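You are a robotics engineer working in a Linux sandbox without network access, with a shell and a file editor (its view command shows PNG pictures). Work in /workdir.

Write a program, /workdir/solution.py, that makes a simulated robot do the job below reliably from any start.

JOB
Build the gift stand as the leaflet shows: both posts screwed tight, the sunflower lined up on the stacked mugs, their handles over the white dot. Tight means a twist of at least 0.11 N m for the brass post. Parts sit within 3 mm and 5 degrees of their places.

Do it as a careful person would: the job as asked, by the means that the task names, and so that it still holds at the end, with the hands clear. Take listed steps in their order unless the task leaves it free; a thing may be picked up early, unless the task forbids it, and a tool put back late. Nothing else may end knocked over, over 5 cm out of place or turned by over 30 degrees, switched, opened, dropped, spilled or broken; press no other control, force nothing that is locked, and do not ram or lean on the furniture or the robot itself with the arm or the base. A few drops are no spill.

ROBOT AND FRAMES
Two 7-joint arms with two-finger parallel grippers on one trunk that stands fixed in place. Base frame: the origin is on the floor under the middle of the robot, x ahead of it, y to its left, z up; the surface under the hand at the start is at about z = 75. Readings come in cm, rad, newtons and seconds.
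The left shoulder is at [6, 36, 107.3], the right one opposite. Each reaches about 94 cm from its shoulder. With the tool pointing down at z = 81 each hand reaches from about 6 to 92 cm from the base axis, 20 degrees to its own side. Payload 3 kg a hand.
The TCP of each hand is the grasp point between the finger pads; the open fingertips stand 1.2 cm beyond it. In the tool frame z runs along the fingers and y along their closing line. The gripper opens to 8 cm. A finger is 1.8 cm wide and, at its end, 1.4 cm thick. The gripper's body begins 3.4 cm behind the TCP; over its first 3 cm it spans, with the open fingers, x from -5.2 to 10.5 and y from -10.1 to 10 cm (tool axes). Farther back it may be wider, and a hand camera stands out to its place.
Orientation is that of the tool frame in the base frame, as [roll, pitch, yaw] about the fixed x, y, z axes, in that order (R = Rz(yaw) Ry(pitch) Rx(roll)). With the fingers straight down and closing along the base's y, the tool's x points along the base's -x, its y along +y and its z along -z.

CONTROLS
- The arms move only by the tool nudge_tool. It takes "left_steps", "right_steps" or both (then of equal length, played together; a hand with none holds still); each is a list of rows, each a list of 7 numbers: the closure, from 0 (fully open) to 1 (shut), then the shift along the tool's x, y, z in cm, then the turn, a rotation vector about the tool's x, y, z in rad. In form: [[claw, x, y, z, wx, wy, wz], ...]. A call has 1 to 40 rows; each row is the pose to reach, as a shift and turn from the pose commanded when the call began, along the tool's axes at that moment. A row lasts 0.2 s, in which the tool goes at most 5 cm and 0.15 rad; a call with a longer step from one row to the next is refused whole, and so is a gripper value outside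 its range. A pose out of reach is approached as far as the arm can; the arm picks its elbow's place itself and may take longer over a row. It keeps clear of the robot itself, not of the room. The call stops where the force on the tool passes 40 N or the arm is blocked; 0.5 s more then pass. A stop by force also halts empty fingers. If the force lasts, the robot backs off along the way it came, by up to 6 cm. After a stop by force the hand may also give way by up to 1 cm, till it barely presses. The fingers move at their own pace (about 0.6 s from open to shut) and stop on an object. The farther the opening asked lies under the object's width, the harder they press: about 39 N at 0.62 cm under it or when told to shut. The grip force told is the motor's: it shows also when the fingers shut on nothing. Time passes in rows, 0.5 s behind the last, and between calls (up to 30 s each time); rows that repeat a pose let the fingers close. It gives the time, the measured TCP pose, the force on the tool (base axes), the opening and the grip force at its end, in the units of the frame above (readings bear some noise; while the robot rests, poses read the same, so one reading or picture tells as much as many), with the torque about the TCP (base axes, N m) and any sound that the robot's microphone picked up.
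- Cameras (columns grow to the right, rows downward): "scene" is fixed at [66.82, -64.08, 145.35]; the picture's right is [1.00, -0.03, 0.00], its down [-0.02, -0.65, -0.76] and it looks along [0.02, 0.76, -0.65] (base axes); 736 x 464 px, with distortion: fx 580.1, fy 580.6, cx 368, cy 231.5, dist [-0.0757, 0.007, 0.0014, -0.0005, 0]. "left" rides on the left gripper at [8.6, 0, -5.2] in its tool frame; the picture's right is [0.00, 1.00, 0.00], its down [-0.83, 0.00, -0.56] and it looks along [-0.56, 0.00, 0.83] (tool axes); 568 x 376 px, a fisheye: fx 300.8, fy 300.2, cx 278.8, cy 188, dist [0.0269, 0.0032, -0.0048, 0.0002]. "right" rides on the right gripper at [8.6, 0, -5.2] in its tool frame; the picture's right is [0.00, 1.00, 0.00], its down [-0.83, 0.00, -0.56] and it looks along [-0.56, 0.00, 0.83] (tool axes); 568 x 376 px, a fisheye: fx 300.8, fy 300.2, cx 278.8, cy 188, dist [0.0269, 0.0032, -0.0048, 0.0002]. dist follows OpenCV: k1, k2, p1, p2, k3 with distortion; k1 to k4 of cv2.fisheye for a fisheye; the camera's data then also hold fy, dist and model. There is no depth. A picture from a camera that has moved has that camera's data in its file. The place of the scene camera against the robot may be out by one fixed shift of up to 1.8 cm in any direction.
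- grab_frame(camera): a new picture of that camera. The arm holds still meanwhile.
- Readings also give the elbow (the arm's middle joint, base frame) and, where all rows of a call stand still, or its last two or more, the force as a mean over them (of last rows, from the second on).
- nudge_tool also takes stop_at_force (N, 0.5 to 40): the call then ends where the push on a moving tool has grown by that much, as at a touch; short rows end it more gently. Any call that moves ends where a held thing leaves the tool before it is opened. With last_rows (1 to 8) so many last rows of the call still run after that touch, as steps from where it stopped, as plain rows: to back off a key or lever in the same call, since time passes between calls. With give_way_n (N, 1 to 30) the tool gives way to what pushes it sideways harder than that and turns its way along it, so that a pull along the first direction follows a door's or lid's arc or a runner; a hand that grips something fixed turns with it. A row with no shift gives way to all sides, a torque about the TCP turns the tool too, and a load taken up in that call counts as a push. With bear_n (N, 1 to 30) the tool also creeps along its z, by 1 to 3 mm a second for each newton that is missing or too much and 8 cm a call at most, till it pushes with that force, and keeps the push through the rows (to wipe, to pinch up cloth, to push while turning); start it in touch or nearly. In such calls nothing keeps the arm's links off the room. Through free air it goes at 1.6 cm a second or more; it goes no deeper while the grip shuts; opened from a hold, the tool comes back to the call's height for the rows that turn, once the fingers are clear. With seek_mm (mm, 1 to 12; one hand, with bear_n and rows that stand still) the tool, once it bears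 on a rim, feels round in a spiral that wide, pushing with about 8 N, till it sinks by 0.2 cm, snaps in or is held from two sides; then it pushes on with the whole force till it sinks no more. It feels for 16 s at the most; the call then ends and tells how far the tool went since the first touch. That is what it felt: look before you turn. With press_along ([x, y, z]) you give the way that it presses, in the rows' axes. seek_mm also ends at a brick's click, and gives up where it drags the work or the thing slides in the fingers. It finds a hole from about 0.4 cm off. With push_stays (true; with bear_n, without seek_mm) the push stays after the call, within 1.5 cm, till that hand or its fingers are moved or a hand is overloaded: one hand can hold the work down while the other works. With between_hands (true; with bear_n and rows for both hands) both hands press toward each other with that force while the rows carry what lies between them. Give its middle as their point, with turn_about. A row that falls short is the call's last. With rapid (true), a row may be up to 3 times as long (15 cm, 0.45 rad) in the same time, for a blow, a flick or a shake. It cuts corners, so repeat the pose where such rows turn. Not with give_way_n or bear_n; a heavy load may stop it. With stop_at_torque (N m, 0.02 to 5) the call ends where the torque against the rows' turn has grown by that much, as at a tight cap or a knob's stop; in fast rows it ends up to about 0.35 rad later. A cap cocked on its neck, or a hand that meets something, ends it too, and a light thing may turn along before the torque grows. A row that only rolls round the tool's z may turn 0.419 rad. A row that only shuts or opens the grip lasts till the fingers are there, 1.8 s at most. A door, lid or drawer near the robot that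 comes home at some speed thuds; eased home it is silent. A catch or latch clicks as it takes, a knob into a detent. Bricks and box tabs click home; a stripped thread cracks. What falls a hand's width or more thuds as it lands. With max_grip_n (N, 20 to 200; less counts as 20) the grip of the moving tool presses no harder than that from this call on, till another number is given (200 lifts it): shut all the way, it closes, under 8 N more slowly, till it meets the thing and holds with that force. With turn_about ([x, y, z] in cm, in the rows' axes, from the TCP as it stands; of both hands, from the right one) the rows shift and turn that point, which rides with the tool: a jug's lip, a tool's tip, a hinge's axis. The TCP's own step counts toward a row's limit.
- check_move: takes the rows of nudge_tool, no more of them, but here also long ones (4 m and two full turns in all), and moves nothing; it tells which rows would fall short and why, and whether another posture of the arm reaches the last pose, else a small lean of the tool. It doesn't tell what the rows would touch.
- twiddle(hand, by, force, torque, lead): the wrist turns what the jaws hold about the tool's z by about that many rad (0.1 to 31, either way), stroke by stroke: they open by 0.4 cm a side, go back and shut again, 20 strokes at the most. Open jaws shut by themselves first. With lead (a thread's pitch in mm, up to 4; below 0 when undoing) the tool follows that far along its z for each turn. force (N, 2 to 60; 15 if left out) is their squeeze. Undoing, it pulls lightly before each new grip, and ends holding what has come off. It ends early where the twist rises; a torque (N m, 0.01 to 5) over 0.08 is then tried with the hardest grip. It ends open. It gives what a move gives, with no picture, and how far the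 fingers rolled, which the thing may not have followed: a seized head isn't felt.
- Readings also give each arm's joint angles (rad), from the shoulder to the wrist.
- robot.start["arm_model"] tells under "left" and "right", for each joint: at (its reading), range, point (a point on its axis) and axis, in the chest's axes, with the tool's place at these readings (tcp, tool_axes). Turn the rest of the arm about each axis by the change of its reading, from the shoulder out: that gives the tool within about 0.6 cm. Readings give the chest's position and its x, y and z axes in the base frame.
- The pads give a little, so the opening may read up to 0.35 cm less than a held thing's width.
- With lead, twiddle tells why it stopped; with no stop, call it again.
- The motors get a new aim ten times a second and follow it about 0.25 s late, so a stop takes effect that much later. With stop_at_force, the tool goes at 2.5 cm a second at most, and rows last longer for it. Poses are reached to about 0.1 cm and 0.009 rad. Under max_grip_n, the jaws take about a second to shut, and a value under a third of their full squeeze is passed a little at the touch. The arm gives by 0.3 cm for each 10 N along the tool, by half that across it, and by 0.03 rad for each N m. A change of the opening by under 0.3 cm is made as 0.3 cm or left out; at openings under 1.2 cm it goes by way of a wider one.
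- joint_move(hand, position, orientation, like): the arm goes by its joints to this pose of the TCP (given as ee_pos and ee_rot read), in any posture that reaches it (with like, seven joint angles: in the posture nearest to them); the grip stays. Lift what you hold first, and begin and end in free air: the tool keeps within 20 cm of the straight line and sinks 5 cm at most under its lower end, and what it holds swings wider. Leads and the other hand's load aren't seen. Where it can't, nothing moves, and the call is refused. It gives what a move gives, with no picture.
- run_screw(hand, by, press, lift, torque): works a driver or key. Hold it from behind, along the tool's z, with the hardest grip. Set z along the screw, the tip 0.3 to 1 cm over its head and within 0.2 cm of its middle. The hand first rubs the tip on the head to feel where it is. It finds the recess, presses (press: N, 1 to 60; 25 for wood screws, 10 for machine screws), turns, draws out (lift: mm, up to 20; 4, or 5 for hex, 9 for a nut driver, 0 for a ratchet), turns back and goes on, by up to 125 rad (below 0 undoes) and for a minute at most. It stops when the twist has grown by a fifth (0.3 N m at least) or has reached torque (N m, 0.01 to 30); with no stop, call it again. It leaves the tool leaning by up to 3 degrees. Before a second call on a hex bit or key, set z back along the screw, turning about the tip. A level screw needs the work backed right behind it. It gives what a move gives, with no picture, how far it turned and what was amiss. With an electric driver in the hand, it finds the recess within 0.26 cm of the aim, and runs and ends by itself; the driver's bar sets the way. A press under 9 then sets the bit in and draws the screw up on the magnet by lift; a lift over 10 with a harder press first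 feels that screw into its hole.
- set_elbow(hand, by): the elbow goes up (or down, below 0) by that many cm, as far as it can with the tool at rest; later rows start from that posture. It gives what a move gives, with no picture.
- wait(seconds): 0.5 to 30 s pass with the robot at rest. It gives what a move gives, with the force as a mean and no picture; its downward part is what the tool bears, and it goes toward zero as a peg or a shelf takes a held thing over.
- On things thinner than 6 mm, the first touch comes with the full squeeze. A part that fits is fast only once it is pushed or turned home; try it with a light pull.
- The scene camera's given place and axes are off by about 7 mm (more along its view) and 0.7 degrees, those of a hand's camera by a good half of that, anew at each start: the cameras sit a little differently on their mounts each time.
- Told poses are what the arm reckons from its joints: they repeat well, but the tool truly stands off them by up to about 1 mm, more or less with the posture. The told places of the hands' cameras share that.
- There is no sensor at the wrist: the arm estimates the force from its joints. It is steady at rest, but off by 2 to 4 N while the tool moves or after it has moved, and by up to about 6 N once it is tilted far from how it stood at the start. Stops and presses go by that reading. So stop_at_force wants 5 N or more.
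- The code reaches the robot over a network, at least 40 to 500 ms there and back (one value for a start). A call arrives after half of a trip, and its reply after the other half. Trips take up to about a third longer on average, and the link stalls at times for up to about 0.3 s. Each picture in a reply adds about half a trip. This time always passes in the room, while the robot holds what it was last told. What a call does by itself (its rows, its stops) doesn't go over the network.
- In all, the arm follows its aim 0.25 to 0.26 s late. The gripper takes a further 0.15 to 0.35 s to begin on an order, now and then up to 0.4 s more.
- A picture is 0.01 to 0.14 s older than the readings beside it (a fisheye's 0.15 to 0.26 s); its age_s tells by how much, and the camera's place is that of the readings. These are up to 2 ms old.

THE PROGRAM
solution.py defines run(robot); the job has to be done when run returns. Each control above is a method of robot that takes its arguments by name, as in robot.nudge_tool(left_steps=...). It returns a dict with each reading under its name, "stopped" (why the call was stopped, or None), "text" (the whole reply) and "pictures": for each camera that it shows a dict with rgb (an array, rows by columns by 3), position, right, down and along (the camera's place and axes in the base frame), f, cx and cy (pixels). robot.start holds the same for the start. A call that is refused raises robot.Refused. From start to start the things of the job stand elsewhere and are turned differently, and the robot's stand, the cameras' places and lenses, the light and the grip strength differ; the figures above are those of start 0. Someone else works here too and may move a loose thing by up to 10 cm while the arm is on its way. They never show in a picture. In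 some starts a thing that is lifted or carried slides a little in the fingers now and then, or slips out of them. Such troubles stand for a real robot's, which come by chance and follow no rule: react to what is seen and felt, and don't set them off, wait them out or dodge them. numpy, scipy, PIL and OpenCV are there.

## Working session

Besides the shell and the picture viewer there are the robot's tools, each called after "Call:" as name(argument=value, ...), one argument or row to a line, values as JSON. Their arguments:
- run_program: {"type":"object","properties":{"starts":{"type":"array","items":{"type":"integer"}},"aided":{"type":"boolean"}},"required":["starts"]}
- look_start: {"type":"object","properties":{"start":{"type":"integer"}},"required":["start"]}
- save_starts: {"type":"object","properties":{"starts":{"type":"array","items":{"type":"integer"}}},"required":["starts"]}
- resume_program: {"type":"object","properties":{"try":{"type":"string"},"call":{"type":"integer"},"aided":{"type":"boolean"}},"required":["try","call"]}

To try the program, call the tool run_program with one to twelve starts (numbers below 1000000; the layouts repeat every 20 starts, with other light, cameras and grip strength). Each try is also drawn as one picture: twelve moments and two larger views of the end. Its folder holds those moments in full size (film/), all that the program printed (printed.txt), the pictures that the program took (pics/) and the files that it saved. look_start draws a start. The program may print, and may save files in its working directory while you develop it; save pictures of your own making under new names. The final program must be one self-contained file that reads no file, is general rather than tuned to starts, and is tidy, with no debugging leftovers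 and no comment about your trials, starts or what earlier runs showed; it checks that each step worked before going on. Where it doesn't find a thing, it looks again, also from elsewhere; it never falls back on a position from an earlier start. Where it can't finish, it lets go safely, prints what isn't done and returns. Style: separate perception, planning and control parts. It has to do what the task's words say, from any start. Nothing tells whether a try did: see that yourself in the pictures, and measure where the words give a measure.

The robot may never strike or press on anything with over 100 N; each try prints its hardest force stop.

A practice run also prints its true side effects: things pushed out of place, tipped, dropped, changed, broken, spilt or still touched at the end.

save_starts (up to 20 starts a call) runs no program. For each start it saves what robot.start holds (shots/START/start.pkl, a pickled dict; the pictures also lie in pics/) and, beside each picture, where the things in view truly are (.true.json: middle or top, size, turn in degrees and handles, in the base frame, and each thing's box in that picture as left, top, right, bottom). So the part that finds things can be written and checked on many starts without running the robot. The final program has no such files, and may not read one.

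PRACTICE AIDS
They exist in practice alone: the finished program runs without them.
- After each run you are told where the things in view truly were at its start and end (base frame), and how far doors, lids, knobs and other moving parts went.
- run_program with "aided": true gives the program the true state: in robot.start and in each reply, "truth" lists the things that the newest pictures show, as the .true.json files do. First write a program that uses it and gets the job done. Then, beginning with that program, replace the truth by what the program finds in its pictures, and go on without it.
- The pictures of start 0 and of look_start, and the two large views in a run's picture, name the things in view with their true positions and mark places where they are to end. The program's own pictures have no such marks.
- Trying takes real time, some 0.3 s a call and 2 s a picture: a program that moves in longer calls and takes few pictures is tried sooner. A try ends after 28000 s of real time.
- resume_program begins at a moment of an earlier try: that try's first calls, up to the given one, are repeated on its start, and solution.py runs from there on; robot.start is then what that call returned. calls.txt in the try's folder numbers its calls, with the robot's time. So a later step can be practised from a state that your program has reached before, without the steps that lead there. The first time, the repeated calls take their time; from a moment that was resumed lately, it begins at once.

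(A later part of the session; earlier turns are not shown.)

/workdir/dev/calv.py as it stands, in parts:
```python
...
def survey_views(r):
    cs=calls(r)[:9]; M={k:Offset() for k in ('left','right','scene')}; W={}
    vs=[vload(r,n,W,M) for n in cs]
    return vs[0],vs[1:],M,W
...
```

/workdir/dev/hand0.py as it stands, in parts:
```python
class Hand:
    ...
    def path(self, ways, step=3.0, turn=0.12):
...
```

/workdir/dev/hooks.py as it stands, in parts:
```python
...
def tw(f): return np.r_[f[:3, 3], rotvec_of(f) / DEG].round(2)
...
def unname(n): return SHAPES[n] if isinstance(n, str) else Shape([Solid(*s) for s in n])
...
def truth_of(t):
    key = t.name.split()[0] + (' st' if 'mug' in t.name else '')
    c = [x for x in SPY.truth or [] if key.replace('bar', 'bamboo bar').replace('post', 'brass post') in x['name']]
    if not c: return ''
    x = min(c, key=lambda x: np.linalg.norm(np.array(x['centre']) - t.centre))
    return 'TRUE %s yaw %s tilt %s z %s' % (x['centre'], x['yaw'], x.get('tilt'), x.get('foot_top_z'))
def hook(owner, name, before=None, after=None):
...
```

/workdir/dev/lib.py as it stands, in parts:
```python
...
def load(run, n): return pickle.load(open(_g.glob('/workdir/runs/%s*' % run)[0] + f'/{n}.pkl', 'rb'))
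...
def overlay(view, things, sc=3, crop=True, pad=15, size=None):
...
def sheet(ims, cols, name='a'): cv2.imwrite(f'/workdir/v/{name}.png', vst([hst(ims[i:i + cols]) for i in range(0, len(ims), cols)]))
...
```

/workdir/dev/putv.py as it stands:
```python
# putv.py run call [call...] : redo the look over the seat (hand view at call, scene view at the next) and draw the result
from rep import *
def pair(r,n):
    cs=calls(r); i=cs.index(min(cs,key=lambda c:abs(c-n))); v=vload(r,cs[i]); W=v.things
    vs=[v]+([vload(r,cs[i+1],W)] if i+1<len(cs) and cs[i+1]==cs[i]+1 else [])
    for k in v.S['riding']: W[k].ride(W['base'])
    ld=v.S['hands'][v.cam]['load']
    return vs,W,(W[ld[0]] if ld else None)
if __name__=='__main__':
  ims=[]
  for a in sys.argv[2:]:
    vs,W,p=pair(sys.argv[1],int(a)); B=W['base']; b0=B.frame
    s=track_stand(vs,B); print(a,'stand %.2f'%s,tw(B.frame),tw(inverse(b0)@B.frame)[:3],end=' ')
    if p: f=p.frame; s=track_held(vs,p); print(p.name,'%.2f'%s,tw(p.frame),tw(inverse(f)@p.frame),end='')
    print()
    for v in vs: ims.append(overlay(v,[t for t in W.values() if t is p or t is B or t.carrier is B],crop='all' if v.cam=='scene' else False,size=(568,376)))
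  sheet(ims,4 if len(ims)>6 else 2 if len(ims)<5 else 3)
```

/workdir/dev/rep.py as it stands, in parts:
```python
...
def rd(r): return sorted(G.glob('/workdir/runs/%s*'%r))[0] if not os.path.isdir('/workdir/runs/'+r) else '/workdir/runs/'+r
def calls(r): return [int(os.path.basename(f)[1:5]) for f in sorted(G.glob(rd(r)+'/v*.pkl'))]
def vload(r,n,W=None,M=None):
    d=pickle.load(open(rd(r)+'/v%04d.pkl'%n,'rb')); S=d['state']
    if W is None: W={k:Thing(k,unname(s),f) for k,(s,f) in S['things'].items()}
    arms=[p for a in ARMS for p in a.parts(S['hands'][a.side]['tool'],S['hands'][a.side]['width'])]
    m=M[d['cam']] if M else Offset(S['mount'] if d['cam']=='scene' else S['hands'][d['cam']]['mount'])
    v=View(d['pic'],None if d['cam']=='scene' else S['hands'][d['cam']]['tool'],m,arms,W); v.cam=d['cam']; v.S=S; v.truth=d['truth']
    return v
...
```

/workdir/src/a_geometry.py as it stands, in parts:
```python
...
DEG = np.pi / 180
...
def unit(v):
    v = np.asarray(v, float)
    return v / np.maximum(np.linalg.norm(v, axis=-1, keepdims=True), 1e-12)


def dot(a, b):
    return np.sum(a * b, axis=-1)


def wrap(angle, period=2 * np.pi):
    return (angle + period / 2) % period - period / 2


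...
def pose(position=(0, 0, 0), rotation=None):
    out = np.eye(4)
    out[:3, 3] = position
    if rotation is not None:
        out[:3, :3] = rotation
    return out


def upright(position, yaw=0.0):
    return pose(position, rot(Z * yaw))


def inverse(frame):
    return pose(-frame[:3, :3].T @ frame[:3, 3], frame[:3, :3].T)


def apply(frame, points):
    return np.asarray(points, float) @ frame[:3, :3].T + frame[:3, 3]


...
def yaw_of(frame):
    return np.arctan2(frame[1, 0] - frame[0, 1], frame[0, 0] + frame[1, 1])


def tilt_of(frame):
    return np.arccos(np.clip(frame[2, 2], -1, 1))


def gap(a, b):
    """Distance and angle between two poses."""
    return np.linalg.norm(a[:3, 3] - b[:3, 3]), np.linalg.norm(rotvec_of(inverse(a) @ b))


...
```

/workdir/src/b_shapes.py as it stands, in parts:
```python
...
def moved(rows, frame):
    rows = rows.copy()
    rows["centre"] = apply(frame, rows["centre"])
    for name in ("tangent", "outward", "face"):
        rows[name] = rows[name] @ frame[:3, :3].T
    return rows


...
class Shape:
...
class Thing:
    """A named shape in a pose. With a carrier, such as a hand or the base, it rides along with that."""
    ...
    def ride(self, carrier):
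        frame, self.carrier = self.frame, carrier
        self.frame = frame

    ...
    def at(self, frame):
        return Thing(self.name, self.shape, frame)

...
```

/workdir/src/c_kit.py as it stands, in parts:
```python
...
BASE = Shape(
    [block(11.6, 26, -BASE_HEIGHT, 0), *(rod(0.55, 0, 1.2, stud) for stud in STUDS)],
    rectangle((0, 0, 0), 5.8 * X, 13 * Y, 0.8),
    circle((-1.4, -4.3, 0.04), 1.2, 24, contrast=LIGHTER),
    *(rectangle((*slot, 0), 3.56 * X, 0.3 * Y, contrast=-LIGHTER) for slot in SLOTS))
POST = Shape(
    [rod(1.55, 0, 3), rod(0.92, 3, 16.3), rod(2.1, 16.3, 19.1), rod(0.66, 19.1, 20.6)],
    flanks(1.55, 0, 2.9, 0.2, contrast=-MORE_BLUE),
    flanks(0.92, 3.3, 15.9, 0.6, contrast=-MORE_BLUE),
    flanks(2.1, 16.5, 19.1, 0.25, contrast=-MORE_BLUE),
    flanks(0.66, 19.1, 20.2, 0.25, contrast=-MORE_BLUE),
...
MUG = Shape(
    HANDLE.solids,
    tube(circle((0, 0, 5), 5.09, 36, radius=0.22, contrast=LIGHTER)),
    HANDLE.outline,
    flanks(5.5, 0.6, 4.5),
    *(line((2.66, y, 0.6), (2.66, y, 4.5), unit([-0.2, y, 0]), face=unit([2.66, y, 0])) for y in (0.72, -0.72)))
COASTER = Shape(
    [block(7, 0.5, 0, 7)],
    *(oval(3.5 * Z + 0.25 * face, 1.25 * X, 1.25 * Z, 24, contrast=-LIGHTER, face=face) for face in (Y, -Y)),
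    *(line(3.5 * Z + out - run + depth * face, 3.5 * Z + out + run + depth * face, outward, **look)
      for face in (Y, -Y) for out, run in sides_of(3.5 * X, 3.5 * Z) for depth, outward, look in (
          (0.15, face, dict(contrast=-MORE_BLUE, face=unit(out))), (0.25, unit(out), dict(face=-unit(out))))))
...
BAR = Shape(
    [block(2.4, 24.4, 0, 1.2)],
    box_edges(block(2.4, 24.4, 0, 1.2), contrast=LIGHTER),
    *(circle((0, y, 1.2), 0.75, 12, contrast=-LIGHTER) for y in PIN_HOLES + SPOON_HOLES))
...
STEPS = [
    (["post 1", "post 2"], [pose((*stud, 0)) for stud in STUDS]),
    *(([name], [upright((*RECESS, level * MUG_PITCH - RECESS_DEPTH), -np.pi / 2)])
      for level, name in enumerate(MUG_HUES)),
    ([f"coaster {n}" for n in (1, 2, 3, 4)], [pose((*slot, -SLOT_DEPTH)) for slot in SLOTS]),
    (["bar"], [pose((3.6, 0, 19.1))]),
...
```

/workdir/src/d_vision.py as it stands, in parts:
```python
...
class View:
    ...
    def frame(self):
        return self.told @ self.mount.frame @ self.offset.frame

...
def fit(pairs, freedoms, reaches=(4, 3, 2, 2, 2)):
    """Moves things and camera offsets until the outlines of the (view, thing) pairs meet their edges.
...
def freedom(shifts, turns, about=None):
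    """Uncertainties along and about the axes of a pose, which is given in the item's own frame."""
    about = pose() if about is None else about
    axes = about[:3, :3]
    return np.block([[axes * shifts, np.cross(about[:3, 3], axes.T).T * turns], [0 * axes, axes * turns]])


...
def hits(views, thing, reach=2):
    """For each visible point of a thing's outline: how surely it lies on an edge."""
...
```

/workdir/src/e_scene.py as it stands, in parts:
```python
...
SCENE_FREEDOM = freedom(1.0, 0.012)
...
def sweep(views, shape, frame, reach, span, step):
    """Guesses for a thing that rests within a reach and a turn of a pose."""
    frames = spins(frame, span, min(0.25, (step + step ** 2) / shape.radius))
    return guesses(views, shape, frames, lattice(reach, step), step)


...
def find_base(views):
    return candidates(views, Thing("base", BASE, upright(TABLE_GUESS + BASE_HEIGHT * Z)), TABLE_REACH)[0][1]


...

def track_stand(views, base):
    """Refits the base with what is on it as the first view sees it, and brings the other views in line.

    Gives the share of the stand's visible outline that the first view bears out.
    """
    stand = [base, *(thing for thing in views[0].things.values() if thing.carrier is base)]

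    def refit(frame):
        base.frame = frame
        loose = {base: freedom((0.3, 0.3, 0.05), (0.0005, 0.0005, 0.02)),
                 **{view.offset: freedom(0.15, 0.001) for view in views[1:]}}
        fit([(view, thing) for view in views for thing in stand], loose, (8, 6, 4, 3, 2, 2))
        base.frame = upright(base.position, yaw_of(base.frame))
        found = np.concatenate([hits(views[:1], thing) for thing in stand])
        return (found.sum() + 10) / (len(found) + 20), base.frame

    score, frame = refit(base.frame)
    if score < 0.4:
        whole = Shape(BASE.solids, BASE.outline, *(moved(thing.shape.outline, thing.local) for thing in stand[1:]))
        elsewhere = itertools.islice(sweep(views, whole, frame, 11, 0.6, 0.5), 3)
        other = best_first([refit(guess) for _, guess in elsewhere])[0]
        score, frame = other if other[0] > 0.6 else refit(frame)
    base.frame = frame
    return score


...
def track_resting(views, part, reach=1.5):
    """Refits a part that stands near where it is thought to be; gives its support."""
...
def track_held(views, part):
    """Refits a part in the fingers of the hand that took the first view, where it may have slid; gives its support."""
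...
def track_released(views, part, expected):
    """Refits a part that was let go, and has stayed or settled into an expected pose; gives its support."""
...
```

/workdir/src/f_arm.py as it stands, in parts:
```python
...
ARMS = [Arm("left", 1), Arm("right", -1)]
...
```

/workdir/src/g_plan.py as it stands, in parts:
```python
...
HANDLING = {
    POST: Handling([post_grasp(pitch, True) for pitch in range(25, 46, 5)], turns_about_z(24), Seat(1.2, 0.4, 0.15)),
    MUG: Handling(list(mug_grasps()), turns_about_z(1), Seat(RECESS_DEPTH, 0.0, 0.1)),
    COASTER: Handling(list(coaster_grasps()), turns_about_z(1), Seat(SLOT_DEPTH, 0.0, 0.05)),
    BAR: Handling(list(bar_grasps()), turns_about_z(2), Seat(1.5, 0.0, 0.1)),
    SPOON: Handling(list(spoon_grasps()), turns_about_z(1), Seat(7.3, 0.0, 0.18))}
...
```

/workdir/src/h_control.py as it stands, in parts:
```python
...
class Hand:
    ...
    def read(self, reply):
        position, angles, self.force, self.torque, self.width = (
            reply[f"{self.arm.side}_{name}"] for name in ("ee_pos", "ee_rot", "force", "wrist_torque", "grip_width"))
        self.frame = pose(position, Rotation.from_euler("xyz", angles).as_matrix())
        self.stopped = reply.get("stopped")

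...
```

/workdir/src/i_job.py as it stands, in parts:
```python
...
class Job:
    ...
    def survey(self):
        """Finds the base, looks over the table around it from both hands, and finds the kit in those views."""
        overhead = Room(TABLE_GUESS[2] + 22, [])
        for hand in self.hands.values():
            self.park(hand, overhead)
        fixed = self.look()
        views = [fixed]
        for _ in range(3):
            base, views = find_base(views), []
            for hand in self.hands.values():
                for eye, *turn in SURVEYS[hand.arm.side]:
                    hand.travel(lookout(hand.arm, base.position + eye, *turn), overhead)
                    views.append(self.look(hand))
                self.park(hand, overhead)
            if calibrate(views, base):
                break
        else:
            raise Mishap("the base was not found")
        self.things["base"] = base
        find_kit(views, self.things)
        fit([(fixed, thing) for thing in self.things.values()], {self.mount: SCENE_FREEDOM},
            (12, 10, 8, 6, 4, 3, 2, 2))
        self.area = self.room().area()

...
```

View /workdir/runs/027_start1/film.png

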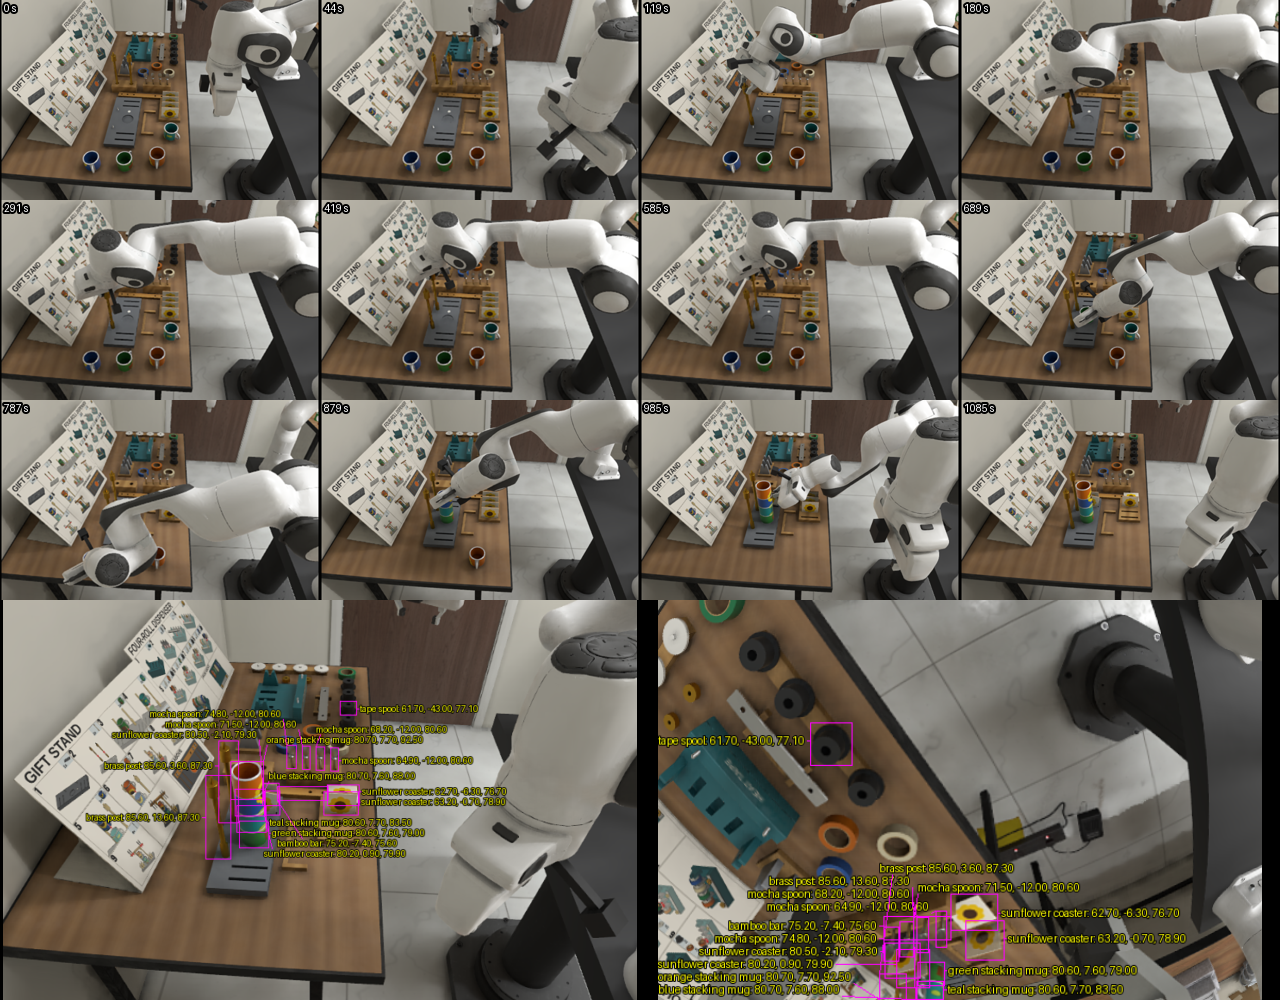

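```bash
cd /workdir && for r in 027_start0 027_start2 027_start5 027_start10; do echo $r; grep "put coaster\|held coaster\|released coaster\|lower\|seek" runs/$r/log.txt | awk '/put coaster/{p=1} p' | head -22| awk '/put coaster/{printf "\n%s %s %s %s %s y%s | ", $1,$5,$6,$7,$8,$12; next} /held/{printf "held %s rx %s ry %s T%s | ", $6, $10,$11, $(NF-3); next} /lower/{printf "%s %s | ", $4,$6; next} /seek/{printf "SEEK | ";next} /released/{sub(/.*released coaster ./,""); sub(/z \[.*/,""); printf "%s", $0}'; echo; done; cat src/f_arm.py | sed -n 60,138p
```

```text
027_start0

#433 1 l az-1 p45U y-4.08 | held 0.77 rx 0.07 ry 0.26 T90 | held {'bear_n': rx 0.00203708233324795, ry 0.7027865897099307], Tnow | True 0.03 |  0.85 off [ 0.02 -0.03  0.03  0.05  0.17 -0.12] TRUE [80.5, -4.1, 79.3] yaw 89.0 tilt 90 
#455 2 l az-91 p20D y11.12 | held 0.68 rx -0.07 ry 0.84 T89 | True 0.05 |  0.81 off [ 0.03  0.1  -0.   -1.34  0.13 -0.79] TRUE [80.7, 11.3, 79.3] yaw -91.0 tilt 88 
#476 3 l az-91 p10D y14.05 | held 0.85 rx -0.15 ry 0.41 T90 | True -0.01 |  0.52 off [-0.03 -0.32 -0.12  0.75  0.35 -0.78] TRUE [80.7, 13.9, 79.3] yaw 89.0 tilt 96 
#497 3 l az-91 p20D y14.08 | held 0.75 rx 4.56 ry -0. T96 | held 0.80 rx 0.37 ry 0.02 T92 | True 0.06 |  0.70 off [-0.04 -0.09 -0.03  0.83  0.2  -0.46] TRUE [80.7, 14.1, 79.3] yaw 89.0 tilt 91 
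#525 4 r az89 p20D y-7.09 | held 0.83 rx 0.24 ry -0.44 T90 | True -0.01 |  0.70 off [ 0.06 -0.11 -0.02  1.65  0.14  0.57] TRUE [80.5, -7.2, 79.3] yaw 89.0 tilt 93 
027_start2

#442 1 l az-1 p45U y-4.06 | held 0.70 rx 0.17 ry -0.19 T90 | True 0.08 |  0.66 off [-0.    0.01  0.05  0.03 -0.22  0.23] TRUE [80.4, -4.0, 79.3] yaw 90.0 tilt 90 
#463 2 l az-91 p20D y11.13 | held 0.78 rx -0.32 ry -0.13 T89 | True 0.04 |  0.80 off [-0.05  0.01  0.03  0.27  0.17  0.11] TRUE [80.6, 11.2, 79.3] yaw -90.0 tilt 90 
#484 3 l az-91 p10D y14.07 | held 0.87 rx 0.06 ry 0.41 T90 | True 0.01 |  0.50 off [ 0.01 -0.36 -0.1   1.42 -0.06 -0.72] TRUE [80.6, 13.8, 79.3] yaw 89.0 tilt 97 
#507 4 r az89 p10D y-7.11 | held 0.84 rx 0.74 ry -0.46 T90 | held {'bear_n': rx -0.0064845430696876104, ry 0.9855529317717442], Tnow | True 0.02 |  0.67 off [0.07 0.02 0.03 0.07 0.14 0.08] TRUE [80.5, -7.0, 79.3] yaw 89.0 tilt 90 
#531 3 l az-91 p10D y14.23 | held 0.86 rx -0.31 ry 0.05 T89 | True 0.04 |  0.83 off [-0.03 -0.03 -0.    0.29  0.08  0.34] TRUE [80.6, 14.1, 79.3] yaw 90.0 tilt 90 True -0.30 | 
027_start5

#414 1 l az0 p45U y-4.05 | held 0.77 rx -0.25 ry 0.04 T90 | True 0.07 |  0.79 off [-0.02  0.03  0.08 -0.12  0.05 -0.19] TRUE [80.5, -4.0, 79.3] yaw -90.0 tilt 90 
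#435 2 l az-90 p20D y11.12 | held 0.75 rx -0.3 ry 0.62 T90 | True 0.02 |  0.74 off [-0.03  0.04  0.02 -0.01  0.32 -0.73] TRUE [80.4, 11.2, 79.3] yaw 90.0 tilt 90 
#456 3 l az-90 p10D y14.05 | held 0.80 rx -0.15 ry -0.02 T90 | True -0.01 |  0.47 off [ 0.02 -0.33 -0.09  1.56  0.38 -0.72] TRUE [80.5, 13.8, 79.3] yaw 90.0 tilt 97 
#477 3 l az-90 p20D y14.06 | held 0.57 rx 1.11 ry 0.32 T95 | held {'bear_n': rx -0.0005565353476937064, ry 0.9304206689489258], Tnow | False 0.39 | held 0.73 rx -0.82 ry -0.72 T90 | True 0.04 |  0.62 off [-0.   -0.02  0.01  0.02  0.19 -0.36] TRUE [80.5, 14.2, 79.3] yaw -90.0 tilt 90 
#507 4 r az90 p20D y-7.13 | held 0.76 rx 0.05 ry -0.31 T90 | True -0.01 | 
027_start10

#384 1 l az-1 p45U y-4.17 | held 0.68 rx 0.18 ry -0.12 T90 | held {'bear_n': rx -0.0006618350110208762, ry 0.7095848869700159], Tnow | True 0.04 |  0.76 off [ 0.07 -0.    0.1  -0.07  0.31  0.1 ] TRUE [80.5, -4.1, 79.3] yaw -91.0 tilt 90 
#406 2 l az-91 p20D y11.07 | held 0.70 rx -0.49 ry 0.51 T89 | True -0.01 |  0.59 off [-0.04  0.18 -0.02 -1.58 -0.62 -1.73] TRUE [80.6, 11.3, 79.3] yaw -91.0 tilt 86 
#427 3 l az-91 p10D y14.02 | held 0.75 rx -0.13 ry 0.46 T90 | True -0.02 |  0.45 off [-0.01 -0.33 -0.07  1.12  0.37 -1.15] TRUE [80.7, 13.8, 79.3] yaw 89.0 tilt 97 
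#450 4 r az89 p10D y-7.21 | held 0.82 rx 0.34 ry 0.62 T90 | True -0.01 |  0.66 off [ 0.   -0.03  0.03 -0.17 -0.02  0.44] TRUE [80.4, -7.1, 79.3] yaw -91.0 tilt 90 
#473 3 l az-91 p10D y14.19 | held 0.84 rx -0.36 ry -0.15 T90 | True 0.05 |  0.70 off [-0.08 -0.07  0.    0.39  0.04 -0.45] TRUE [80.6, 14.1, 79.3] yaw 89.0 tilt 90 True -0.03 | 
                  for shape, (start, end) in zip(LINKS, links))]

    def unrolled(self, position, lean):
        azimuth = np.arctan2(*(position - self.shoulder)[1::-1])
        return rot([*lean, 0]) @ rot(Z * azimuth) @ TOOL_DOWN

    def coordinates(self, tool):
        """Position, lean and roll: straight lines in these keep the last joint within its travel."""
        lean = swing(-Z, tool[:3, 2])[:2]
        roll = self.sign * yaw_of(self.unrolled(tool[:3, 3], lean).T @ tool[:3, :3])
        joint = self.posture(tool).roll
        return np.r_[tool[:3, 3], lean, joint + wrap(roll - joint)]

    def leg(self, start, end, step, turn):
        """Poses from one (left out) to another, no further apart than a step and a turn."""
        first, last = self.coordinates(start), self.coordinates(end)
        count = max(1, int(np.ceil(gap(start, end)[0] / step)))
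        while True:
            poses = [pose(at[:3], self.unrolled(at[:3], at[3:5]) @ rot(Z * self.sign * at[5]))
                     for at in np.linspace(first, last, count + 1)]
            widest = max(gap(a, b)[1] for a, b in zip(poses, poses[1:]))
            if widest <= turn:
                return poses[1:]
            count = int(count * widest / turn) + 1


ARMS = [Arm("left", 1), Arm("right", -1)]
LINKS = [Shape([rod(2 * LINK_RADIUS - 1, -4, WRIST_OFFSET + 4)]), Shape([rod(2 * LINK_RADIUS, -4, FOREARM)])]


class Room:
    """The table's height and the things on it that the arms must keep clear of."""

    def __init__(self, table, things):
        self.table, self.points = table, surface_of(things)

    def area(self):
        """The polygon that the things' feet span, which is surely table."""
        return cv2.convexHull(np.float32(self.points[self.points[:, 2] < self.table + 1, :2]))[:, 0]

    def margins(self, arm, tool, opening, load=None):
        """How far an arm and the part that it carries are from the things, and how high over the table."""
        parts = arm.parts(tool, opening) + ([load.at(tool @ load.local)] if load else [])
        height = min(apply(part.frame, part.shape.corners)[:, 2].min() for part in parts) - self.table
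        return np.array([min(separation(part, self.points) for part in parts), height])

    def clearance(self, arm, tool, opening):
        return min(self.margins(arm, tool, opening) * (1, 4))


def detours(arm, tool):
    back = unit((arm.shoulder - tool[:3, 3]) * (1, 1, 0))
    return [shifted(tool, back * far + Z * high) for far in (0, 7, 15) for high in (0, 4, 9, 15, 22)]


def routes(room, arm, start, end, opening, load=None):
    """Yields lists of waypoints from one tool pose to another, the shortest clear one first."""
    ends = [(tool, room.margins(arm, tool, opening, load)) for tool in (start, end)]
    nodes = detours(arm, start) + detours(arm, end)
    last = len(nodes) // 2

    def passable(tool, share):
        need = np.min([TRAVEL_MARGINS, *(have - 0.25 + MARGIN_SLOPES * gap(tool, at)[0] for at, have in ends)], 0)
        return (arm.posture(tool).ease > -0.25
                and np.all(room.margins(arm, tool, opening, load) > np.minimum(need, share * need)))

    @lru_cache(None)
    def clear(first, second, share):
        return first == second or all(passable(tool, share)
                                      for tool in arm.leg(nodes[first], nodes[second], 1.5, 0.12)[::-1])

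    def length(chain):
        return sum(gap(nodes[a], nodes[b])[0] + (a != b) for a, b in zip(chain, chain[1:]))

    chains = sorted(((0, out, back, last) for out in range(last) for back in range(last, len(nodes))), key=length)
    for share in (1.0, 0.4):
        for _, out, back, _ in chains:
            if clear(0, out, share) and clear(back, last, share) and clear(out, back, share):
                yield [nodes[index] for index in dict.fromkeys((out, back, last)) if index]
```

```bash
cd /workdir && cat dev/calv.py | head -20; cat src/a_geometry.py | sed -n 1,106p | grep -n "^def \|^[A-Z]" | cut -c1-140; sed -n 1,208p src/b_shapes.py | sed -n 95,208p
```

```text
from rep import *
def survey_views(r):
    cs=calls(r)[:9]; M={k:Offset() for k in ('left','right','scene')}; W={}
    vs=[vload(r,n,W,M) for n in cs]
    return vs[0],vs[1:],M,W
if __name__=='__main__':
  for r in sys.argv[1:]:
    fixed,vs,M,W=survey_views(r)
    S=pickle.load(open(sorted(G.glob(rd(r)+'/s0*.pkl'))[0],'rb'))
    base=Thing('base',BASE,shifted(S['things']['base'][1],[.5,.5,0]))
    calibrate(vs,base)
    print(r,tw(base.frame),tw(M['left'].frame),tw(M['right'].frame))
    print('  base',np.array([support([v],base) for v in vs]),'pads',np.array([support([View(v.picture,v.tool,v.mount,[],{})],Thing('p',PADS,v.tool)) for v in vs]))
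    print('  offs',np.array([np.linalg.norm(v.offset.frame[:3,3]) for v in vs]), 'cam in tool',[ (inverse(v.tool)@v.told)[:3,3].round(2).tolist() for v in vs[3:6]])
3:Lengths are in cm and angles in rad. A pose is a 4 x 4 matrix in the robot's base frame.
17:X, Y, Z = np.eye(3)
18:DEG = np.pi / 180
19:TOOL_DOWN = np.diag([-1.0, 1.0, -1.0])
22:def unit(v):
27:def dot(a, b):
31:def wrap(angle, period=2 * np.pi):
35:def rot(rotvec):
39:def rotvec_of(matrix):
43:def pose(position=(0, 0, 0), rotation=None):
51:def upright(position, yaw=0.0):
55:def inverse(frame):
59:def apply(frame, points):
63:def shifted(frame, shift):
67:def turned(frame, rotvec, centre):
72:def yaw_of(frame):
76:def tilt_of(frame):
80:def gap(a, b):
85:def between(start, end, share):
90:def swing(start, end):
96:def best_first(scored):
100:def heading(azimuth):
104:def tool_axes(azimuth, pitch, camera_up=True):
def box_edges(box, spacing=0.8, **look):
    """The edges of a box's top, and those of its bottom where they show."""
    top, bottom = box.centre + box.half * Z, box.centre - box.half * Z
    a, b = box.half * X, box.half * Y
    return np.concatenate([rectangle(top, a, b, spacing, **look), *(
        line(bottom + out - run, bottom + out + run, unit(out) - Z, 2 * spacing, face=unit(out))
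        for out, run in sides_of(a, b))])


def oval(centre, a, b, count, span=np.pi, **look):
    """An ellipse with the half axes a and b, or its arc within span of a."""
    angles = ((np.arange(count) + 0.5) / count * 2 - 1)[:, None] * span
    spokes = np.cos(angles) * a + np.sin(angles) * b
    return contour(centre + spokes, np.cos(angles) * b - np.sin(angles) * a, unit(spokes), **look)


def circle(centre, diameter, count, **look):
    return oval(centre, X * diameter / 2, Y * diameter / 2, count, **look)


def tube(rows):
    """The two sides of a round rod that runs along a contour."""
    rows = np.repeat(rows, 2)
    rows["flip"][::2], rows["outward"] = -1, 0
    return rows


def moved(rows, frame):
    rows = rows.copy()
    rows["centre"] = apply(frame, rows["centre"])
    for name in ("tangent", "outward", "face"):
        rows[name] = rows[name] @ frame[:3, :3].T
    return rows


def flanks(diameter, bottom, top, spacing=0.4, **look):
    return tube(line(bottom * Z, top * Z, 0, spacing, radius=diameter / 2, **look))


class Shape:
    def __init__(self, solids, *outlines):
        self.solids = solids
        self.outline = np.concatenate(outlines or [np.zeros(0, OUTLINE)])
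        self.surface = np.concatenate([solid.surface() for solid in solids])
        self.corners = np.concatenate([solid.corners() for solid in solids])
        self.centre, self.half = (self.corners.min(0) + self.corners.max(0)) / 2, np.ptp(self.corners, axis=0) / 2
        self.table = [np.float32([getattr(solid, name) for solid in solids]).T[..., None]
                      for name in ("centre", "half", "round")]
        self.radius = np.linalg.norm(self.surface - self.centre, axis=1).max()

    def distance(self, points):
        """How far each point lies outside the solids."""
        centres, halves, rounds = self.table
        x, y, z = np.abs(points.T.astype(np.float32)[:, None] - centres)
        x, y, z = np.where(rounds, np.hypot(x, y), x) - halves[0], np.where(rounds, -99, y) - halves[1], z - halves[2]
        outside = np.sqrt(np.maximum(x, 0) ** 2 + np.maximum(y, 0) ** 2 + np.maximum(z, 0) ** 2)
        return (outside + np.minimum(np.maximum(np.maximum(x, y), z), 0)).min(0)


@dataclass(eq=False)
class Thing:
    """A named shape in a pose. With a carrier, such as a hand or the base, it rides along with that."""
    name: str
    shape: Shape
    local: np.ndarray
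    carrier: object = None

    @property
    def frame(self):
        return self.carrier.frame @ self.local if self.carrier else self.local

    @frame.setter
    def frame(self, frame):
        self.local = inverse(self.carrier.frame) @ frame if self.carrier else frame

    def ride(self, carrier):
        frame, self.carrier = self.frame, carrier
        self.frame = frame

    @property
    def position(self):
        return self.frame[:3, 3]

    @property
    def centre(self):
        return apply(self.frame, self.shape.centre)

    def at(self, frame):
        return Thing(self.name, self.shape, frame)

    def surface(self):
        return apply(self.frame, self.shape.surface)

    def hides(self, eye, points, slack=0.25):
        back = inverse(self.frame)
        eye, points = apply(back, eye), apply(back, points)
        if np.all(np.linalg.norm(np.cross(unit(points - eye), self.shape.centre - eye), axis=1) > self.shape.radius):
            return np.zeros(len(points), bool)
        return np.any([solid.hides(eye, points, slack) for solid in self.shape.solids], axis=0)


def surface_of(things):
    return np.concatenate([thing.surface() for thing in things] or [np.zeros((0, 3))])


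def separation(thing, points, most=2.0):
    """How far a thing is from the nearest of some points, up to most; below 0 if one lies inside it."""
    corners = apply(thing.frame, thing.shape.corners)
    for axis in (2, 0, 1):
        values = points[:, axis]
        points = points[(values > corners[:, axis].min() - most) & (values < corners[:, axis].max() + most)]
    if not len(points):
        return most
    return min(most, float(thing.shape.distance(apply(inverse(thing.frame), points)).min()))
```

```bash
cd /workdir && cat > dev/scal.py <<'E'
# scal.py runs : scene camera calibration with the surveyed things
from calv import *
ims=[]
for r in sys.argv[1:]:
    fixed,vs,M,W=survey_views(r)
    S=pickle.load(open(sorted(G.glob(rd(r)+'/s0*.pkl'))[0],'rb'))
    seen=find_base([fixed])
    W.update({k:Thing(k,unname(s),f) for k,(s,f) in S['things'].items()})
    sup=lambda: np.mean(np.concatenate([hits([fixed],t) for t in W.values()]))
    M['scene'].frame=S['mount']; print(r,'old',tw(S['mount']),'%.2f'%sup(),'seen off',(seen.position-W['base'].position).round(1),end=' ')
    M['scene'].frame=pose(); align_fixed(fixed,seen,W); print('new',tw(M['scene'].frame),'%.2f'%sup())
    ims.append(overlay(fixed,list(W.values()),size=(560,420)))
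sheet(ims,3)
E
cat >> src/e_scene.py <<'E'


def align_fixed(view, seen, things):
    """Fits the fixed camera's mount to the things, from the shift between the base and where that camera saw it."""
    shift, sight = things["base"].position - seen.position, unit(seen.position - view.eye)
    view.mount.frame = pose((shift - sight * np.dot(shift, sight)) @ view.told[:3, :3])
    fit([(view, thing) for thing in things.values()], {view.mount: SCENE_FREEDOM}, (6, 5, 4, 4, 3, 3, 2, 2))
E
./py dev/scal.py 027_start0 027_start1 027_start2 027_start5 027_start7 026_start4
```

```text
027_start0 old [-0.1  -0.15  0.14 -0.65 -0.29 -0.57] 0.82 seen off [ 0.7  1.  -0. ] new [-0.1  -0.13  0.15 -0.63 -0.29 -0.57] 0.81
027_start1 old [ 0.95  2.6  -2.3   1.17  0.46 -0.1 ] 0.47 seen off [ 1.8 -1.7  0. ] new [ 0.55 -0.19 -1.66 -0.82  0.67 -0.41] 0.82
027_start2 old [-0.4  -0.29  0.52 -0.29 -0.98  0.41] 0.81 seen off [-2.  -0.9  0.1] new [-0.38 -0.13  0.6  -0.21 -1.01  0.41] 0.81
027_start5 old [-0.38 -0.38 -1.96  0.5   0.27 -1.  ] 0.83 seen off [-0.7 -1.1  0.1] new [-0.38 -0.39 -1.96  0.49  0.27 -1.  ] 0.83
027_start7 old [ 2.94 -4.86  0.35 -2.52 -1.32  0.82] 0.42 seen off [0.2 2.  0. ] new [ 0.47 -0.92 -1.7   0.4   0.2   0.1 ] 0.82
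026_start4 old [-0.01 -0.7  -1.04  0.05 -0.23  0.01] 0.83 seen off [-0.8  0.8  0. ] new [-0.02 -0.72 -1.05  0.04 -0.22  0.01] 0.83
```

```bash
cd /workdir && cat dev/ed.py && ./py - <<'E'
import sys; sys.path.insert(0,'dev')
from ed import *
f='src/e_scene.py'
s=open(f).read(); s=s[:s.index('\n\ndef align_fixed')]; open(f,'w').write(s)
E
python3 - <<'E'
import re
f='/workdir/src/e_scene.py'; s=open(f).read()
s=s.replace('''def track_stand(views, base):''','''def assembly(base, things):
    """One shape for things that keep their places about the base."""
    return Shape(BASE.solids, *(moved(thing.shape.outline, inverse(base.frame) @ thing.frame) for thing in things))


def calibrate_fixed(view):
    """Fits the fixed camera's mount to the things that the hands' cameras have found."""
    base, things = view.things["base"], view.things.values()
    seen = next(sweep([view], assembly(base, things), base.frame, 6, 0.02, 0.3))[1][:3, 3]
    shift, sight = base.position - seen, unit(seen - view.eye)
    view.mount.frame = pose((shift - sight * np.dot(shift, sight)) @ view.told[:3, :3])
    fit([(view, thing) for thing in things], {view.mount: SCENE_FREEDOM}, (6, 5, 4, 4, 3, 3, 2, 2))


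def track_stand(views, base):''')
s=s.replace('''        whole = Shape(BASE.solids, BASE.outline, *(moved(thing.shape.outline, thing.local) for thing in stand[1:]))
        elsewhere = itertools.islice(sweep(views, whole, frame, 11, 0.6, 0.5), 3)''','''        elsewhere = itertools.islice(sweep(views, assembly(base, stand), frame, 11, 0.6, 0.5), 3)''')
open(f,'w').write(s)
f='/workdir/src/i_job.py'; s=open(f).read()
s=s.replace('''        fit([(fixed, thing) for thing in self.things.values()], {self.mount: SCENE_FREEDOM},
            (12, 10, 8, 6, 4, 3, 2, 2))
''','''        calibrate_fixed(fixed)
''')
open(f,'w').write(s)
E
cat > dev/scal.py <<'E'
# scal.py runs : scene camera calibration with the surveyed things; caches the mounts
from calv import *
C={}
for r in sys.argv[1:]:
    r=os.path.basename(r)
    fixed,vs,M,W=survey_views(r)
    ss=sorted(G.glob(rd(r)+'/s0*.pkl'))
    if not ss: continue
    S=pickle.load(open(ss[0],'rb'))
    W.update({k:Thing(k,unname(s),f) for k,(s,f) in S['things'].items()})
    sup=lambda: np.mean(np.concatenate([hits([fixed],t) for t in W.values()]))
    M['scene'].frame=S['mount']; print(r,'old %.2f'%sup(),end=' ')
    M['scene'].frame=pose(); calibrate_fixed(fixed); print('new',tw(M['scene'].frame),'%.2f'%sup())
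    pickle.dump(M['scene'].frame,open(rd(r)+'/mount.pkl','wb'))
E
./py dev/scal.py runs/02[67]*
python3 - <<'E'
f='/workdir/dev/rep.py'; s=open(f).read()
s=s.replace("    arms=[p for a in ARMS","    if os.path.exists(rd(r)+'/mount.pkl'): S['mount']=pickle.load(open(rd(r)+'/mount.pkl','rb'))\n    arms=[p for a in ARMS")
open(f,'w').write(s)
E
```

```text
def sub(f,a,b):
    f='/workdir/src/'+f.replace('.py','')+'.py' if '/' not in f else f
    s=open(f).read(); assert s.count(a)==1,(f,a[:60],s.count(a)); open(f,'w').write(s.replace(a,b))
def span(f,a,z,b):
    """replace from the start of a up to (not including) z; z=None: to the end"""
    f='/workdir/src/'+f.replace('.py','')+'.py' if '/' not in f else f
    s=open(f).read(); assert s.count(a)==1,(f,a[:60],s.count(a)); i=s.index(a); j=len(s) if z is None else s.index(z,i+1)
    open(f,'w').write(s[:i]+b+s[j:])
026_start0 old 0.81 new [-0.17 -0.15  0.14 -0.64 -0.25 -0.55] 0.81
026_start1 old 0.47 new [ 0.5  -0.11 -1.6  -0.77  0.7  -0.37] 0.82
026_start10 old 0.80 new [ 0.12 -0.73  0.02  0.27  0.21 -0.05] 0.80
026_start2 old 0.81 new [-0.35 -0.18  0.58 -0.24 -1.04  0.4 ] 0.81
026_start4 old 0.83 new [-0.01 -0.72 -1.05  0.04 -0.22  0.01] 0.83
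027_start0 old 0.82 new [-0.1  -0.13  0.15 -0.63 -0.29 -0.57] 0.81
027_start1 old 0.47 new [ 0.55 -0.19 -1.66 -0.82  0.67 -0.41] 0.82
027_start10 old 0.81 new [ 0.15 -0.72  0.03  0.27  0.19 -0.05] 0.81
027_start2 old 0.81 new [-0.37 -0.12  0.6  -0.21 -1.01  0.42] 0.81
027_start5 old 0.83 new [-0.39 -0.38 -1.96  0.5   0.27 -1.  ] 0.83
027_start7 old 0.42 new [ 0.48 -0.89 -1.68  0.41  0.19  0.1 ] 0.82
```

```bash
cd /workdir && cat > dev/evalp.py <<'E'
# evalp.py kind [part] [runs] : redo tracking steps offline and compare with the truth
from putv import *
import re
def events(r):
    for l in open(rd(r)+'/log.txt'):
        m=re.match(r'#(\d+) \d+s (resting|held|released) (\w+(?: mug| \d)?) ',l)
        if m: yield int(m[1]),m[2],m[3]
def case(r,n,kind,name):
    cs=calls(r); n0=n-1 if n-1 in cs else n
    vs,W,_=pair(r,n0); vs=vs if n0<n else vs[:1]
    p=W[name]; B=W['base']
    if kind=='held':
        class H: frame=vs[0].tool
        p.ride(H)
    on=np.all(np.abs(apply(inverse(B.frame),p.centre)[:2])<(6.5,13.5))
    if on and kind!='resting': track_stand(vs,B)
    return vs,W,p,on
def true(vs,p):
    key=p.name.split()[0]+(' st' if 'mug' in p.name else ''); key=key.replace('bar','bamboo bar').replace('post','brass post')
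    c=[x for v in vs for x in v.truth or [] if key in x['name']]
    return c and min(c,key=lambda x:np.linalg.norm(np.array(x['centre'])-p.centre))
def errs(p,x):
    d=p.centre-np.array(x['centre']); yaw=yaw_of(p.frame)/DEG; tilt=tilt_of(p.frame)/DEG
    if p.shape is MUG: return d,wrap(yaw-x['yaw'],360),tilt-x['tilt']
    if p.shape is COASTER:
        zs=apply(p.frame,p.shape.corners)[:,2]
        return d,(np.ptp(zs)-np.ptp(x['foot_top_z']))/7/DEG,abs(np.arcsin(p.frame[2,1]))/DEG-abs(x['tilt']-90)
    return d,0 if p.shape is POST else wrap(yaw-x['yaw']-90,180),tilt-x['tilt']
def expected(W,p,on):
    B=W['base']
    if on:
        pl=min((B.frame@q for ns,qs in STEPS if p.name in ns for q in qs),key=lambda f:gap(f,p.frame)[0])
        yaw=yaw_of(pl) if p.shape not in (POST,BAR) else yaw_of(p.frame) if p.shape is POST else yaw_of(pl)+np.pi*round(wrap(yaw_of(p.frame)-yaw_of(pl))/np.pi)
        return upright(pl[:3,3]+HANDLING[p.shape].seat.rest*Z,yaw)
    return upright(p.position,yaw_of(p.frame))
RUNS=[os.path.basename(d) for d in sorted(G.glob('/workdir/runs/0*')) if os.path.basename(d)>='026' and os.path.exists(d+'/log.txt')]
def cases(kind,part='',runs=None):
    for r in runs or RUNS:
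        for n,k,name in events(r):
            if k==kind and part in name and not (r=='026_start0' or r=='026_start1' and n>52):
                c=case(r,n,k,name); x=true(c[0],c[2])
                if x and np.linalg.norm(np.array(x['centre'])-c[2].centre)<2.5: yield ('%s:%d %s'%(r.replace('_start','_'),n,name),x,*c)
if __name__=='__main__':
    kind=sys.argv[1]; E={}
    for tag,x,vs,W,p,on in cases(kind,sys.argv[2] if len(sys.argv)>2 else '',sys.argv[3:]):
        e0=errs(p,x)
        s=track_held(vs,p) if kind=='held' else track_resting(vs,p) if kind=='resting' else track_released(vs,p,expected(W,p,on))
        d,y,t=errs(p,x); E.setdefault(sname:=p.name.split()[-1] if p.shape is MUG else p.name.split()[0],[]).append((*d,y,t,s))
        if np.abs(d).max()>.27 or abs(y)>2.5 or abs(t)>2 or s<.45 or abs(e0[1])>2.5: print(tag,'s%.2f'%s,d,'yaw %.1f tilt %.1f'%(y,t),'| prior',e0[0],'%.1f %.1f'%e0[1:])
    for k,e in E.items(): e=np.array(e); print(k,len(e),'med',np.median(e,0),'mad',1.48*np.median(np.abs(e-np.median(e,0)),0))
E
(./py dev/evalp.py held > /tmp/h.txt 2>&1 & ./py dev/evalp.py released > /tmp/r.txt 2>&1; wait); cat /tmp/h.txt; echo; cat /tmp/r.txt
```

```text
026_10:227 teal mug s0.95 [ 0.01 -0.2  -0.05] yaw 3.9 tilt 0.4 | prior [-0.08 -0.27 -0.08] 3.9 0.1
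026_10:232 teal mug s0.82 [-1.22  0.87 -0.07] yaw -127.9 tilt 0.5 | prior [-1.23  0.87 -0.01] -127.9 0.2
026_10:237 teal mug s0.83 [-0.9   0.93 -0.03] yaw -107.7 tilt -0.5 | prior [-0.9   0.94 -0.04] -107.8 -0.5
026_10:242 teal mug s0.85 [-0.83  0.99 -0.04] yaw -101.8 tilt -0.8 | prior [-0.82  0.99 -0.05] -102.0 -0.9
026_10:248 teal mug s0.85 [-0.87  0.98 -0.09] yaw -101.7 tilt -0.7 | prior [-0.87  0.99 -0.1 ] -101.9 -0.9
026_10:254 teal mug s0.85 [-0.88  0.97 -0.06] yaw -101.9 tilt -0.9 | prior [-0.87  0.97 -0.05] -102.1 -0.9
026_10:260 teal mug s0.82 [-0.92  0.89 -0.01] yaw -101.6 tilt -0.8 | prior [-0.91  0.89 -0.02] -101.8 -0.9
026_10:266 teal mug s0.84 [-0.9   0.94 -0.03] yaw -101.0 tilt -0.7 | prior [-0.89  0.95 -0.05] -101.1 -0.8
026_10:272 teal mug s0.86 [-0.86  0.94 -0.08] yaw -100.9 tilt -0.5 | prior [-0.85  0.95 -0.08] -101.1 -0.7
026_10:278 teal mug s0.84 [-0.93  0.88 -0.07] yaw -100.6 tilt -1.8 | prior [-0.92  0.89 -0.07] -100.8 -1.9
026_10:284 teal mug s0.83 [-0.83  0.9  -0.01] yaw -100.7 tilt -1.8 | prior [-0.83  0.91 -0.01] -100.9 -1.9
026_10:290 teal mug s0.84 [-0.9   0.92 -0.03] yaw -100.9 tilt -1.6 | prior [-0.89  0.93 -0.03] -101.0 -1.7
026_10:296 teal mug s0.84 [-0.88  0.91 -0.05] yaw -101.1 tilt -1.9 | prior [-0.88  0.92 -0.05] -101.2 -1.8
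027_2:603 spoon 4 s0.71 [-0.4  -0.05  0.11] yaw 0.1 tilt 6.4 | prior [ 0.16 -0.02 -0.08] 0.1 -0.8
027_5:482 coaster 3 s0.58 [ 0.01 -0.05 -0.02] yaw 0.3 tilt -3.9 | prior [ 0.02 -0.12 -0.11] 0.3 -4.8
027_5:581 spoon 1 s0.70 [-0.59 -0.04  0.21] yaw 0.1 tilt 7.2 | prior [ 0.13 -0.01 -0.05] 0.1 0.2
027_5:605 spoon 4 s0.71 [-0.2  -0.07 -0.21] yaw 0.2 tilt 2.6 | prior [ 0.49 -0.04 -0.04] 0.2 0.2
027_5:610 spoon 4 s0.74 [-0.31 -0.02 -0.27] yaw 0.1 tilt -2.7 | prior [-0.31 -0.03 -0.27] 0.1 -2.8
027_7:212 post 2 s0.73 [-0.03 -0.1  -0.33] yaw 0.0 tilt -0.5 | prior [-0.31 -0.33 -0.43] 0.0 -2.9
027_7:235 post 2 s0.74 [-0.07  0.03 -0.43] yaw 0.0 tilt -0.3 | prior [ 0.04  0.09 -0.53] 0.0 -0.5
027_7:371 green mug s0.75 [ 0.1   0.03 -0.01] yaw 8.8 tilt 0.1 | prior [ 0.1   0.02 -0.03] 8.5 0.1
027_7:417 blue mug s0.84 [0.11 0.25 0.04] yaw -0.2 tilt 2.0 | prior [ 0.09  0.17 -0.06] -0.2 0.3
027_7:481 orange mug s0.51 [-0.25  2.02 -0.54] yaw -8.7 tilt 24.9 | prior [-0.13  0.09  0.04] -8.4 0.3
post 25 med [-0.02 -0.02 -0.11  0.    0.21  0.73] mad [0.02 0.08 0.06 0.   0.2  0.07]
mug 51 med [-0.06 -0.04 -0.04 -0.01  0.19  0.85] mad [0.08 0.13 0.04 0.86 0.39 0.04]
coaster 24 med [ 0.   -0.09  0.02 -0.19  0.14  0.77] mad [0.04 0.14 0.04 0.62 0.26 0.06]
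bar 5 med [-0.02  0.07 -0.02 -0.12  0.12  0.75] mad [0.02 0.02 0.05 0.33 0.13 0.08]
spoon 13 med [-0.02 -0.05  0.03  0.09  0.49  0.71] mad [0.11 0.03 0.08 0.48 1.46 0.06]

027_0:488 coaster 3 s0.52 [-0.01 -0.14 -0.03] yaw 0.4 tilt -5.2 | prior [0.09 0.12 0.08] 0.1 -5.9
027_1:443 coaster 4 s0.70 [-0.27  0.07 -0.36] yaw -6.0 tilt 0.5 | prior [-0.34  0.08 -0.43] -5.8 0.1
027_10:418 coaster 2 s0.59 [ 0.02 -0.1   0.03] yaw 0.7 tilt -2.5 | prior [ 0.1  -0.3   0.06] 0.1 -3.9
027_10:439 coaster 3 s0.45 [-0.01 -0.14 -0.05] yaw 0.5 tilt -5.9 | prior [-0.01  0.15  0.02] 0.1 -7.0
027_2:387 orange mug s0.95 [ 0.59  0.16 -0.09] yaw 44.0 tilt 0.5 | prior [-0.03 -0.07 -0.05] 0.0 0.2
027_2:496 coaster 3 s0.53 [ 0.04 -0.08 -0.14] yaw 0.1 tilt -5.5 | prior [0.02 0.26 0.01] 0.2 -6.8
027_5:468 coaster 3 s0.47 [-0.04 -0.07 -0.15] yaw 0.5 tilt -5.5 | prior [-0.07  0.23 -0.02] 0.1 -6.9
027_5:589 spoon 1 s0.78 [ 0.01  0.04 -0.  ] yaw -32.9 tilt 0.2 | prior [ 0.12 -0.09 -0.49] -32.9 0.1
027_5:639 spoon 2 s0.77 [ 0.08 -0.03  0.  ] yaw -2.0 tilt 0.4 | prior [ 0.12 -0.08 -0.46] -2.6 0.3
027_7:378 green mug s0.93 [ 0.09  0.01 -0.  ] yaw 8.1 tilt 0.2 | prior [ 0.11  0.02 -0.01] 8.7 0.2
027_7:467 orange mug s0.84 [-0.09  0.1  -0.01] yaw -8.3 tilt 0.2 | prior [0.04 0.1  0.01] 0.4 0.1
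027_7:488 orange mug s0.70 [-0.13  0.05 -0.01] yaw -10.6 tilt 0.2 | prior [-0.09  0.05  0.  ] -8.5 0.4
post 19 med [-0.03 -0.02 -0.1   0.    0.16  0.83] mad [0.04 0.07 0.07 0.   0.1  0.04]
mug 36 med [-0.03 -0.05 -0.05  0.02  0.29  0.98] mad [0.06 0.08 0.04 0.44 0.17 0.03]
coaster 22 med [-0.01 -0.07 -0.04  0.2   0.05  0.7 ] mad [0.04 0.1  0.05 0.17 0.27 0.11]
bar 5 med [-0.    0.05  0.08 -0.06  0.39  0.81] mad [0.05 0.04 0.13 0.22 0.25 0.15]
spoon 10 med [ 0.07 -0.03  0.05 -0.28  0.4   0.73] mad [0.05 0.03 0.06 0.46 0.25 0.09]
```

```bash
cd /workdir && cat > /tmp/a.py <<'E'
from evalp import *
ims=[]
for r,n,name in [('027_start2',603,'spoon 4'),('027_start5',581,'spoon 1'),('027_start5',605,'spoon 4'),('027_start7',481,'orange mug')]:
    vs,W,p,on=case(r,n,'held',name); still=p.at(p.frame)
    fit([(v,still) for v in vs],{still:freedom((.08,.08,.08),(0.015,.01,0.015),inverse(p.frame)@vs[0].tool)},(6,4,3,2,2,2))
    track_held(vs,p)
    for q in (still,p):
        print(n,[(len(h),round(float(h.mean()),2)) if len(h) else 0 for v in vs for h in [hits([v],q)]])
        ims+=[overlay(v,[q],size=(300,380),pad=25) for v in vs]
sheet(ims,8)
E
PYTHONPATH=dev ./py /tmp/a.py; cat py
```

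```text
#!/bin/bash
cd /workdir; PYTHONPATH=$PYTHONPATH:/workdir/dev:/workdir OMP_NUM_THREADS=1 OPENBLAS_NUM_THREADS=1 exec python3 "$@"Traceback (most recent call last):
  File "/tmp/a.py", line 1, in <module>
    from evalp import *
  File "/workdir/dev/evalp.py", line 2, in <module>
    from putv import *
  File "/workdir/dev/putv.py", line 2, in <module>
    from rep import *
  File "/workdir/dev/rep.py", line 1, in <module>
    from lib import *
  File "/workdir/dev/lib.py", line 2, in <module>
    for _f in sorted(_g.glob('/workdir/src/*.py')): exec(compile(open(_f).read(), _f, 'exec'))
                                                    ~~~~^^^^^^^^^^^^^^^^^^^^^^^^^^^^^^^^^^^^^^
  File "/workdir/src/a_geometry.py", line 9, in <module>
    import cv2
ModuleNotFoundError: No module named 'cv2'
```

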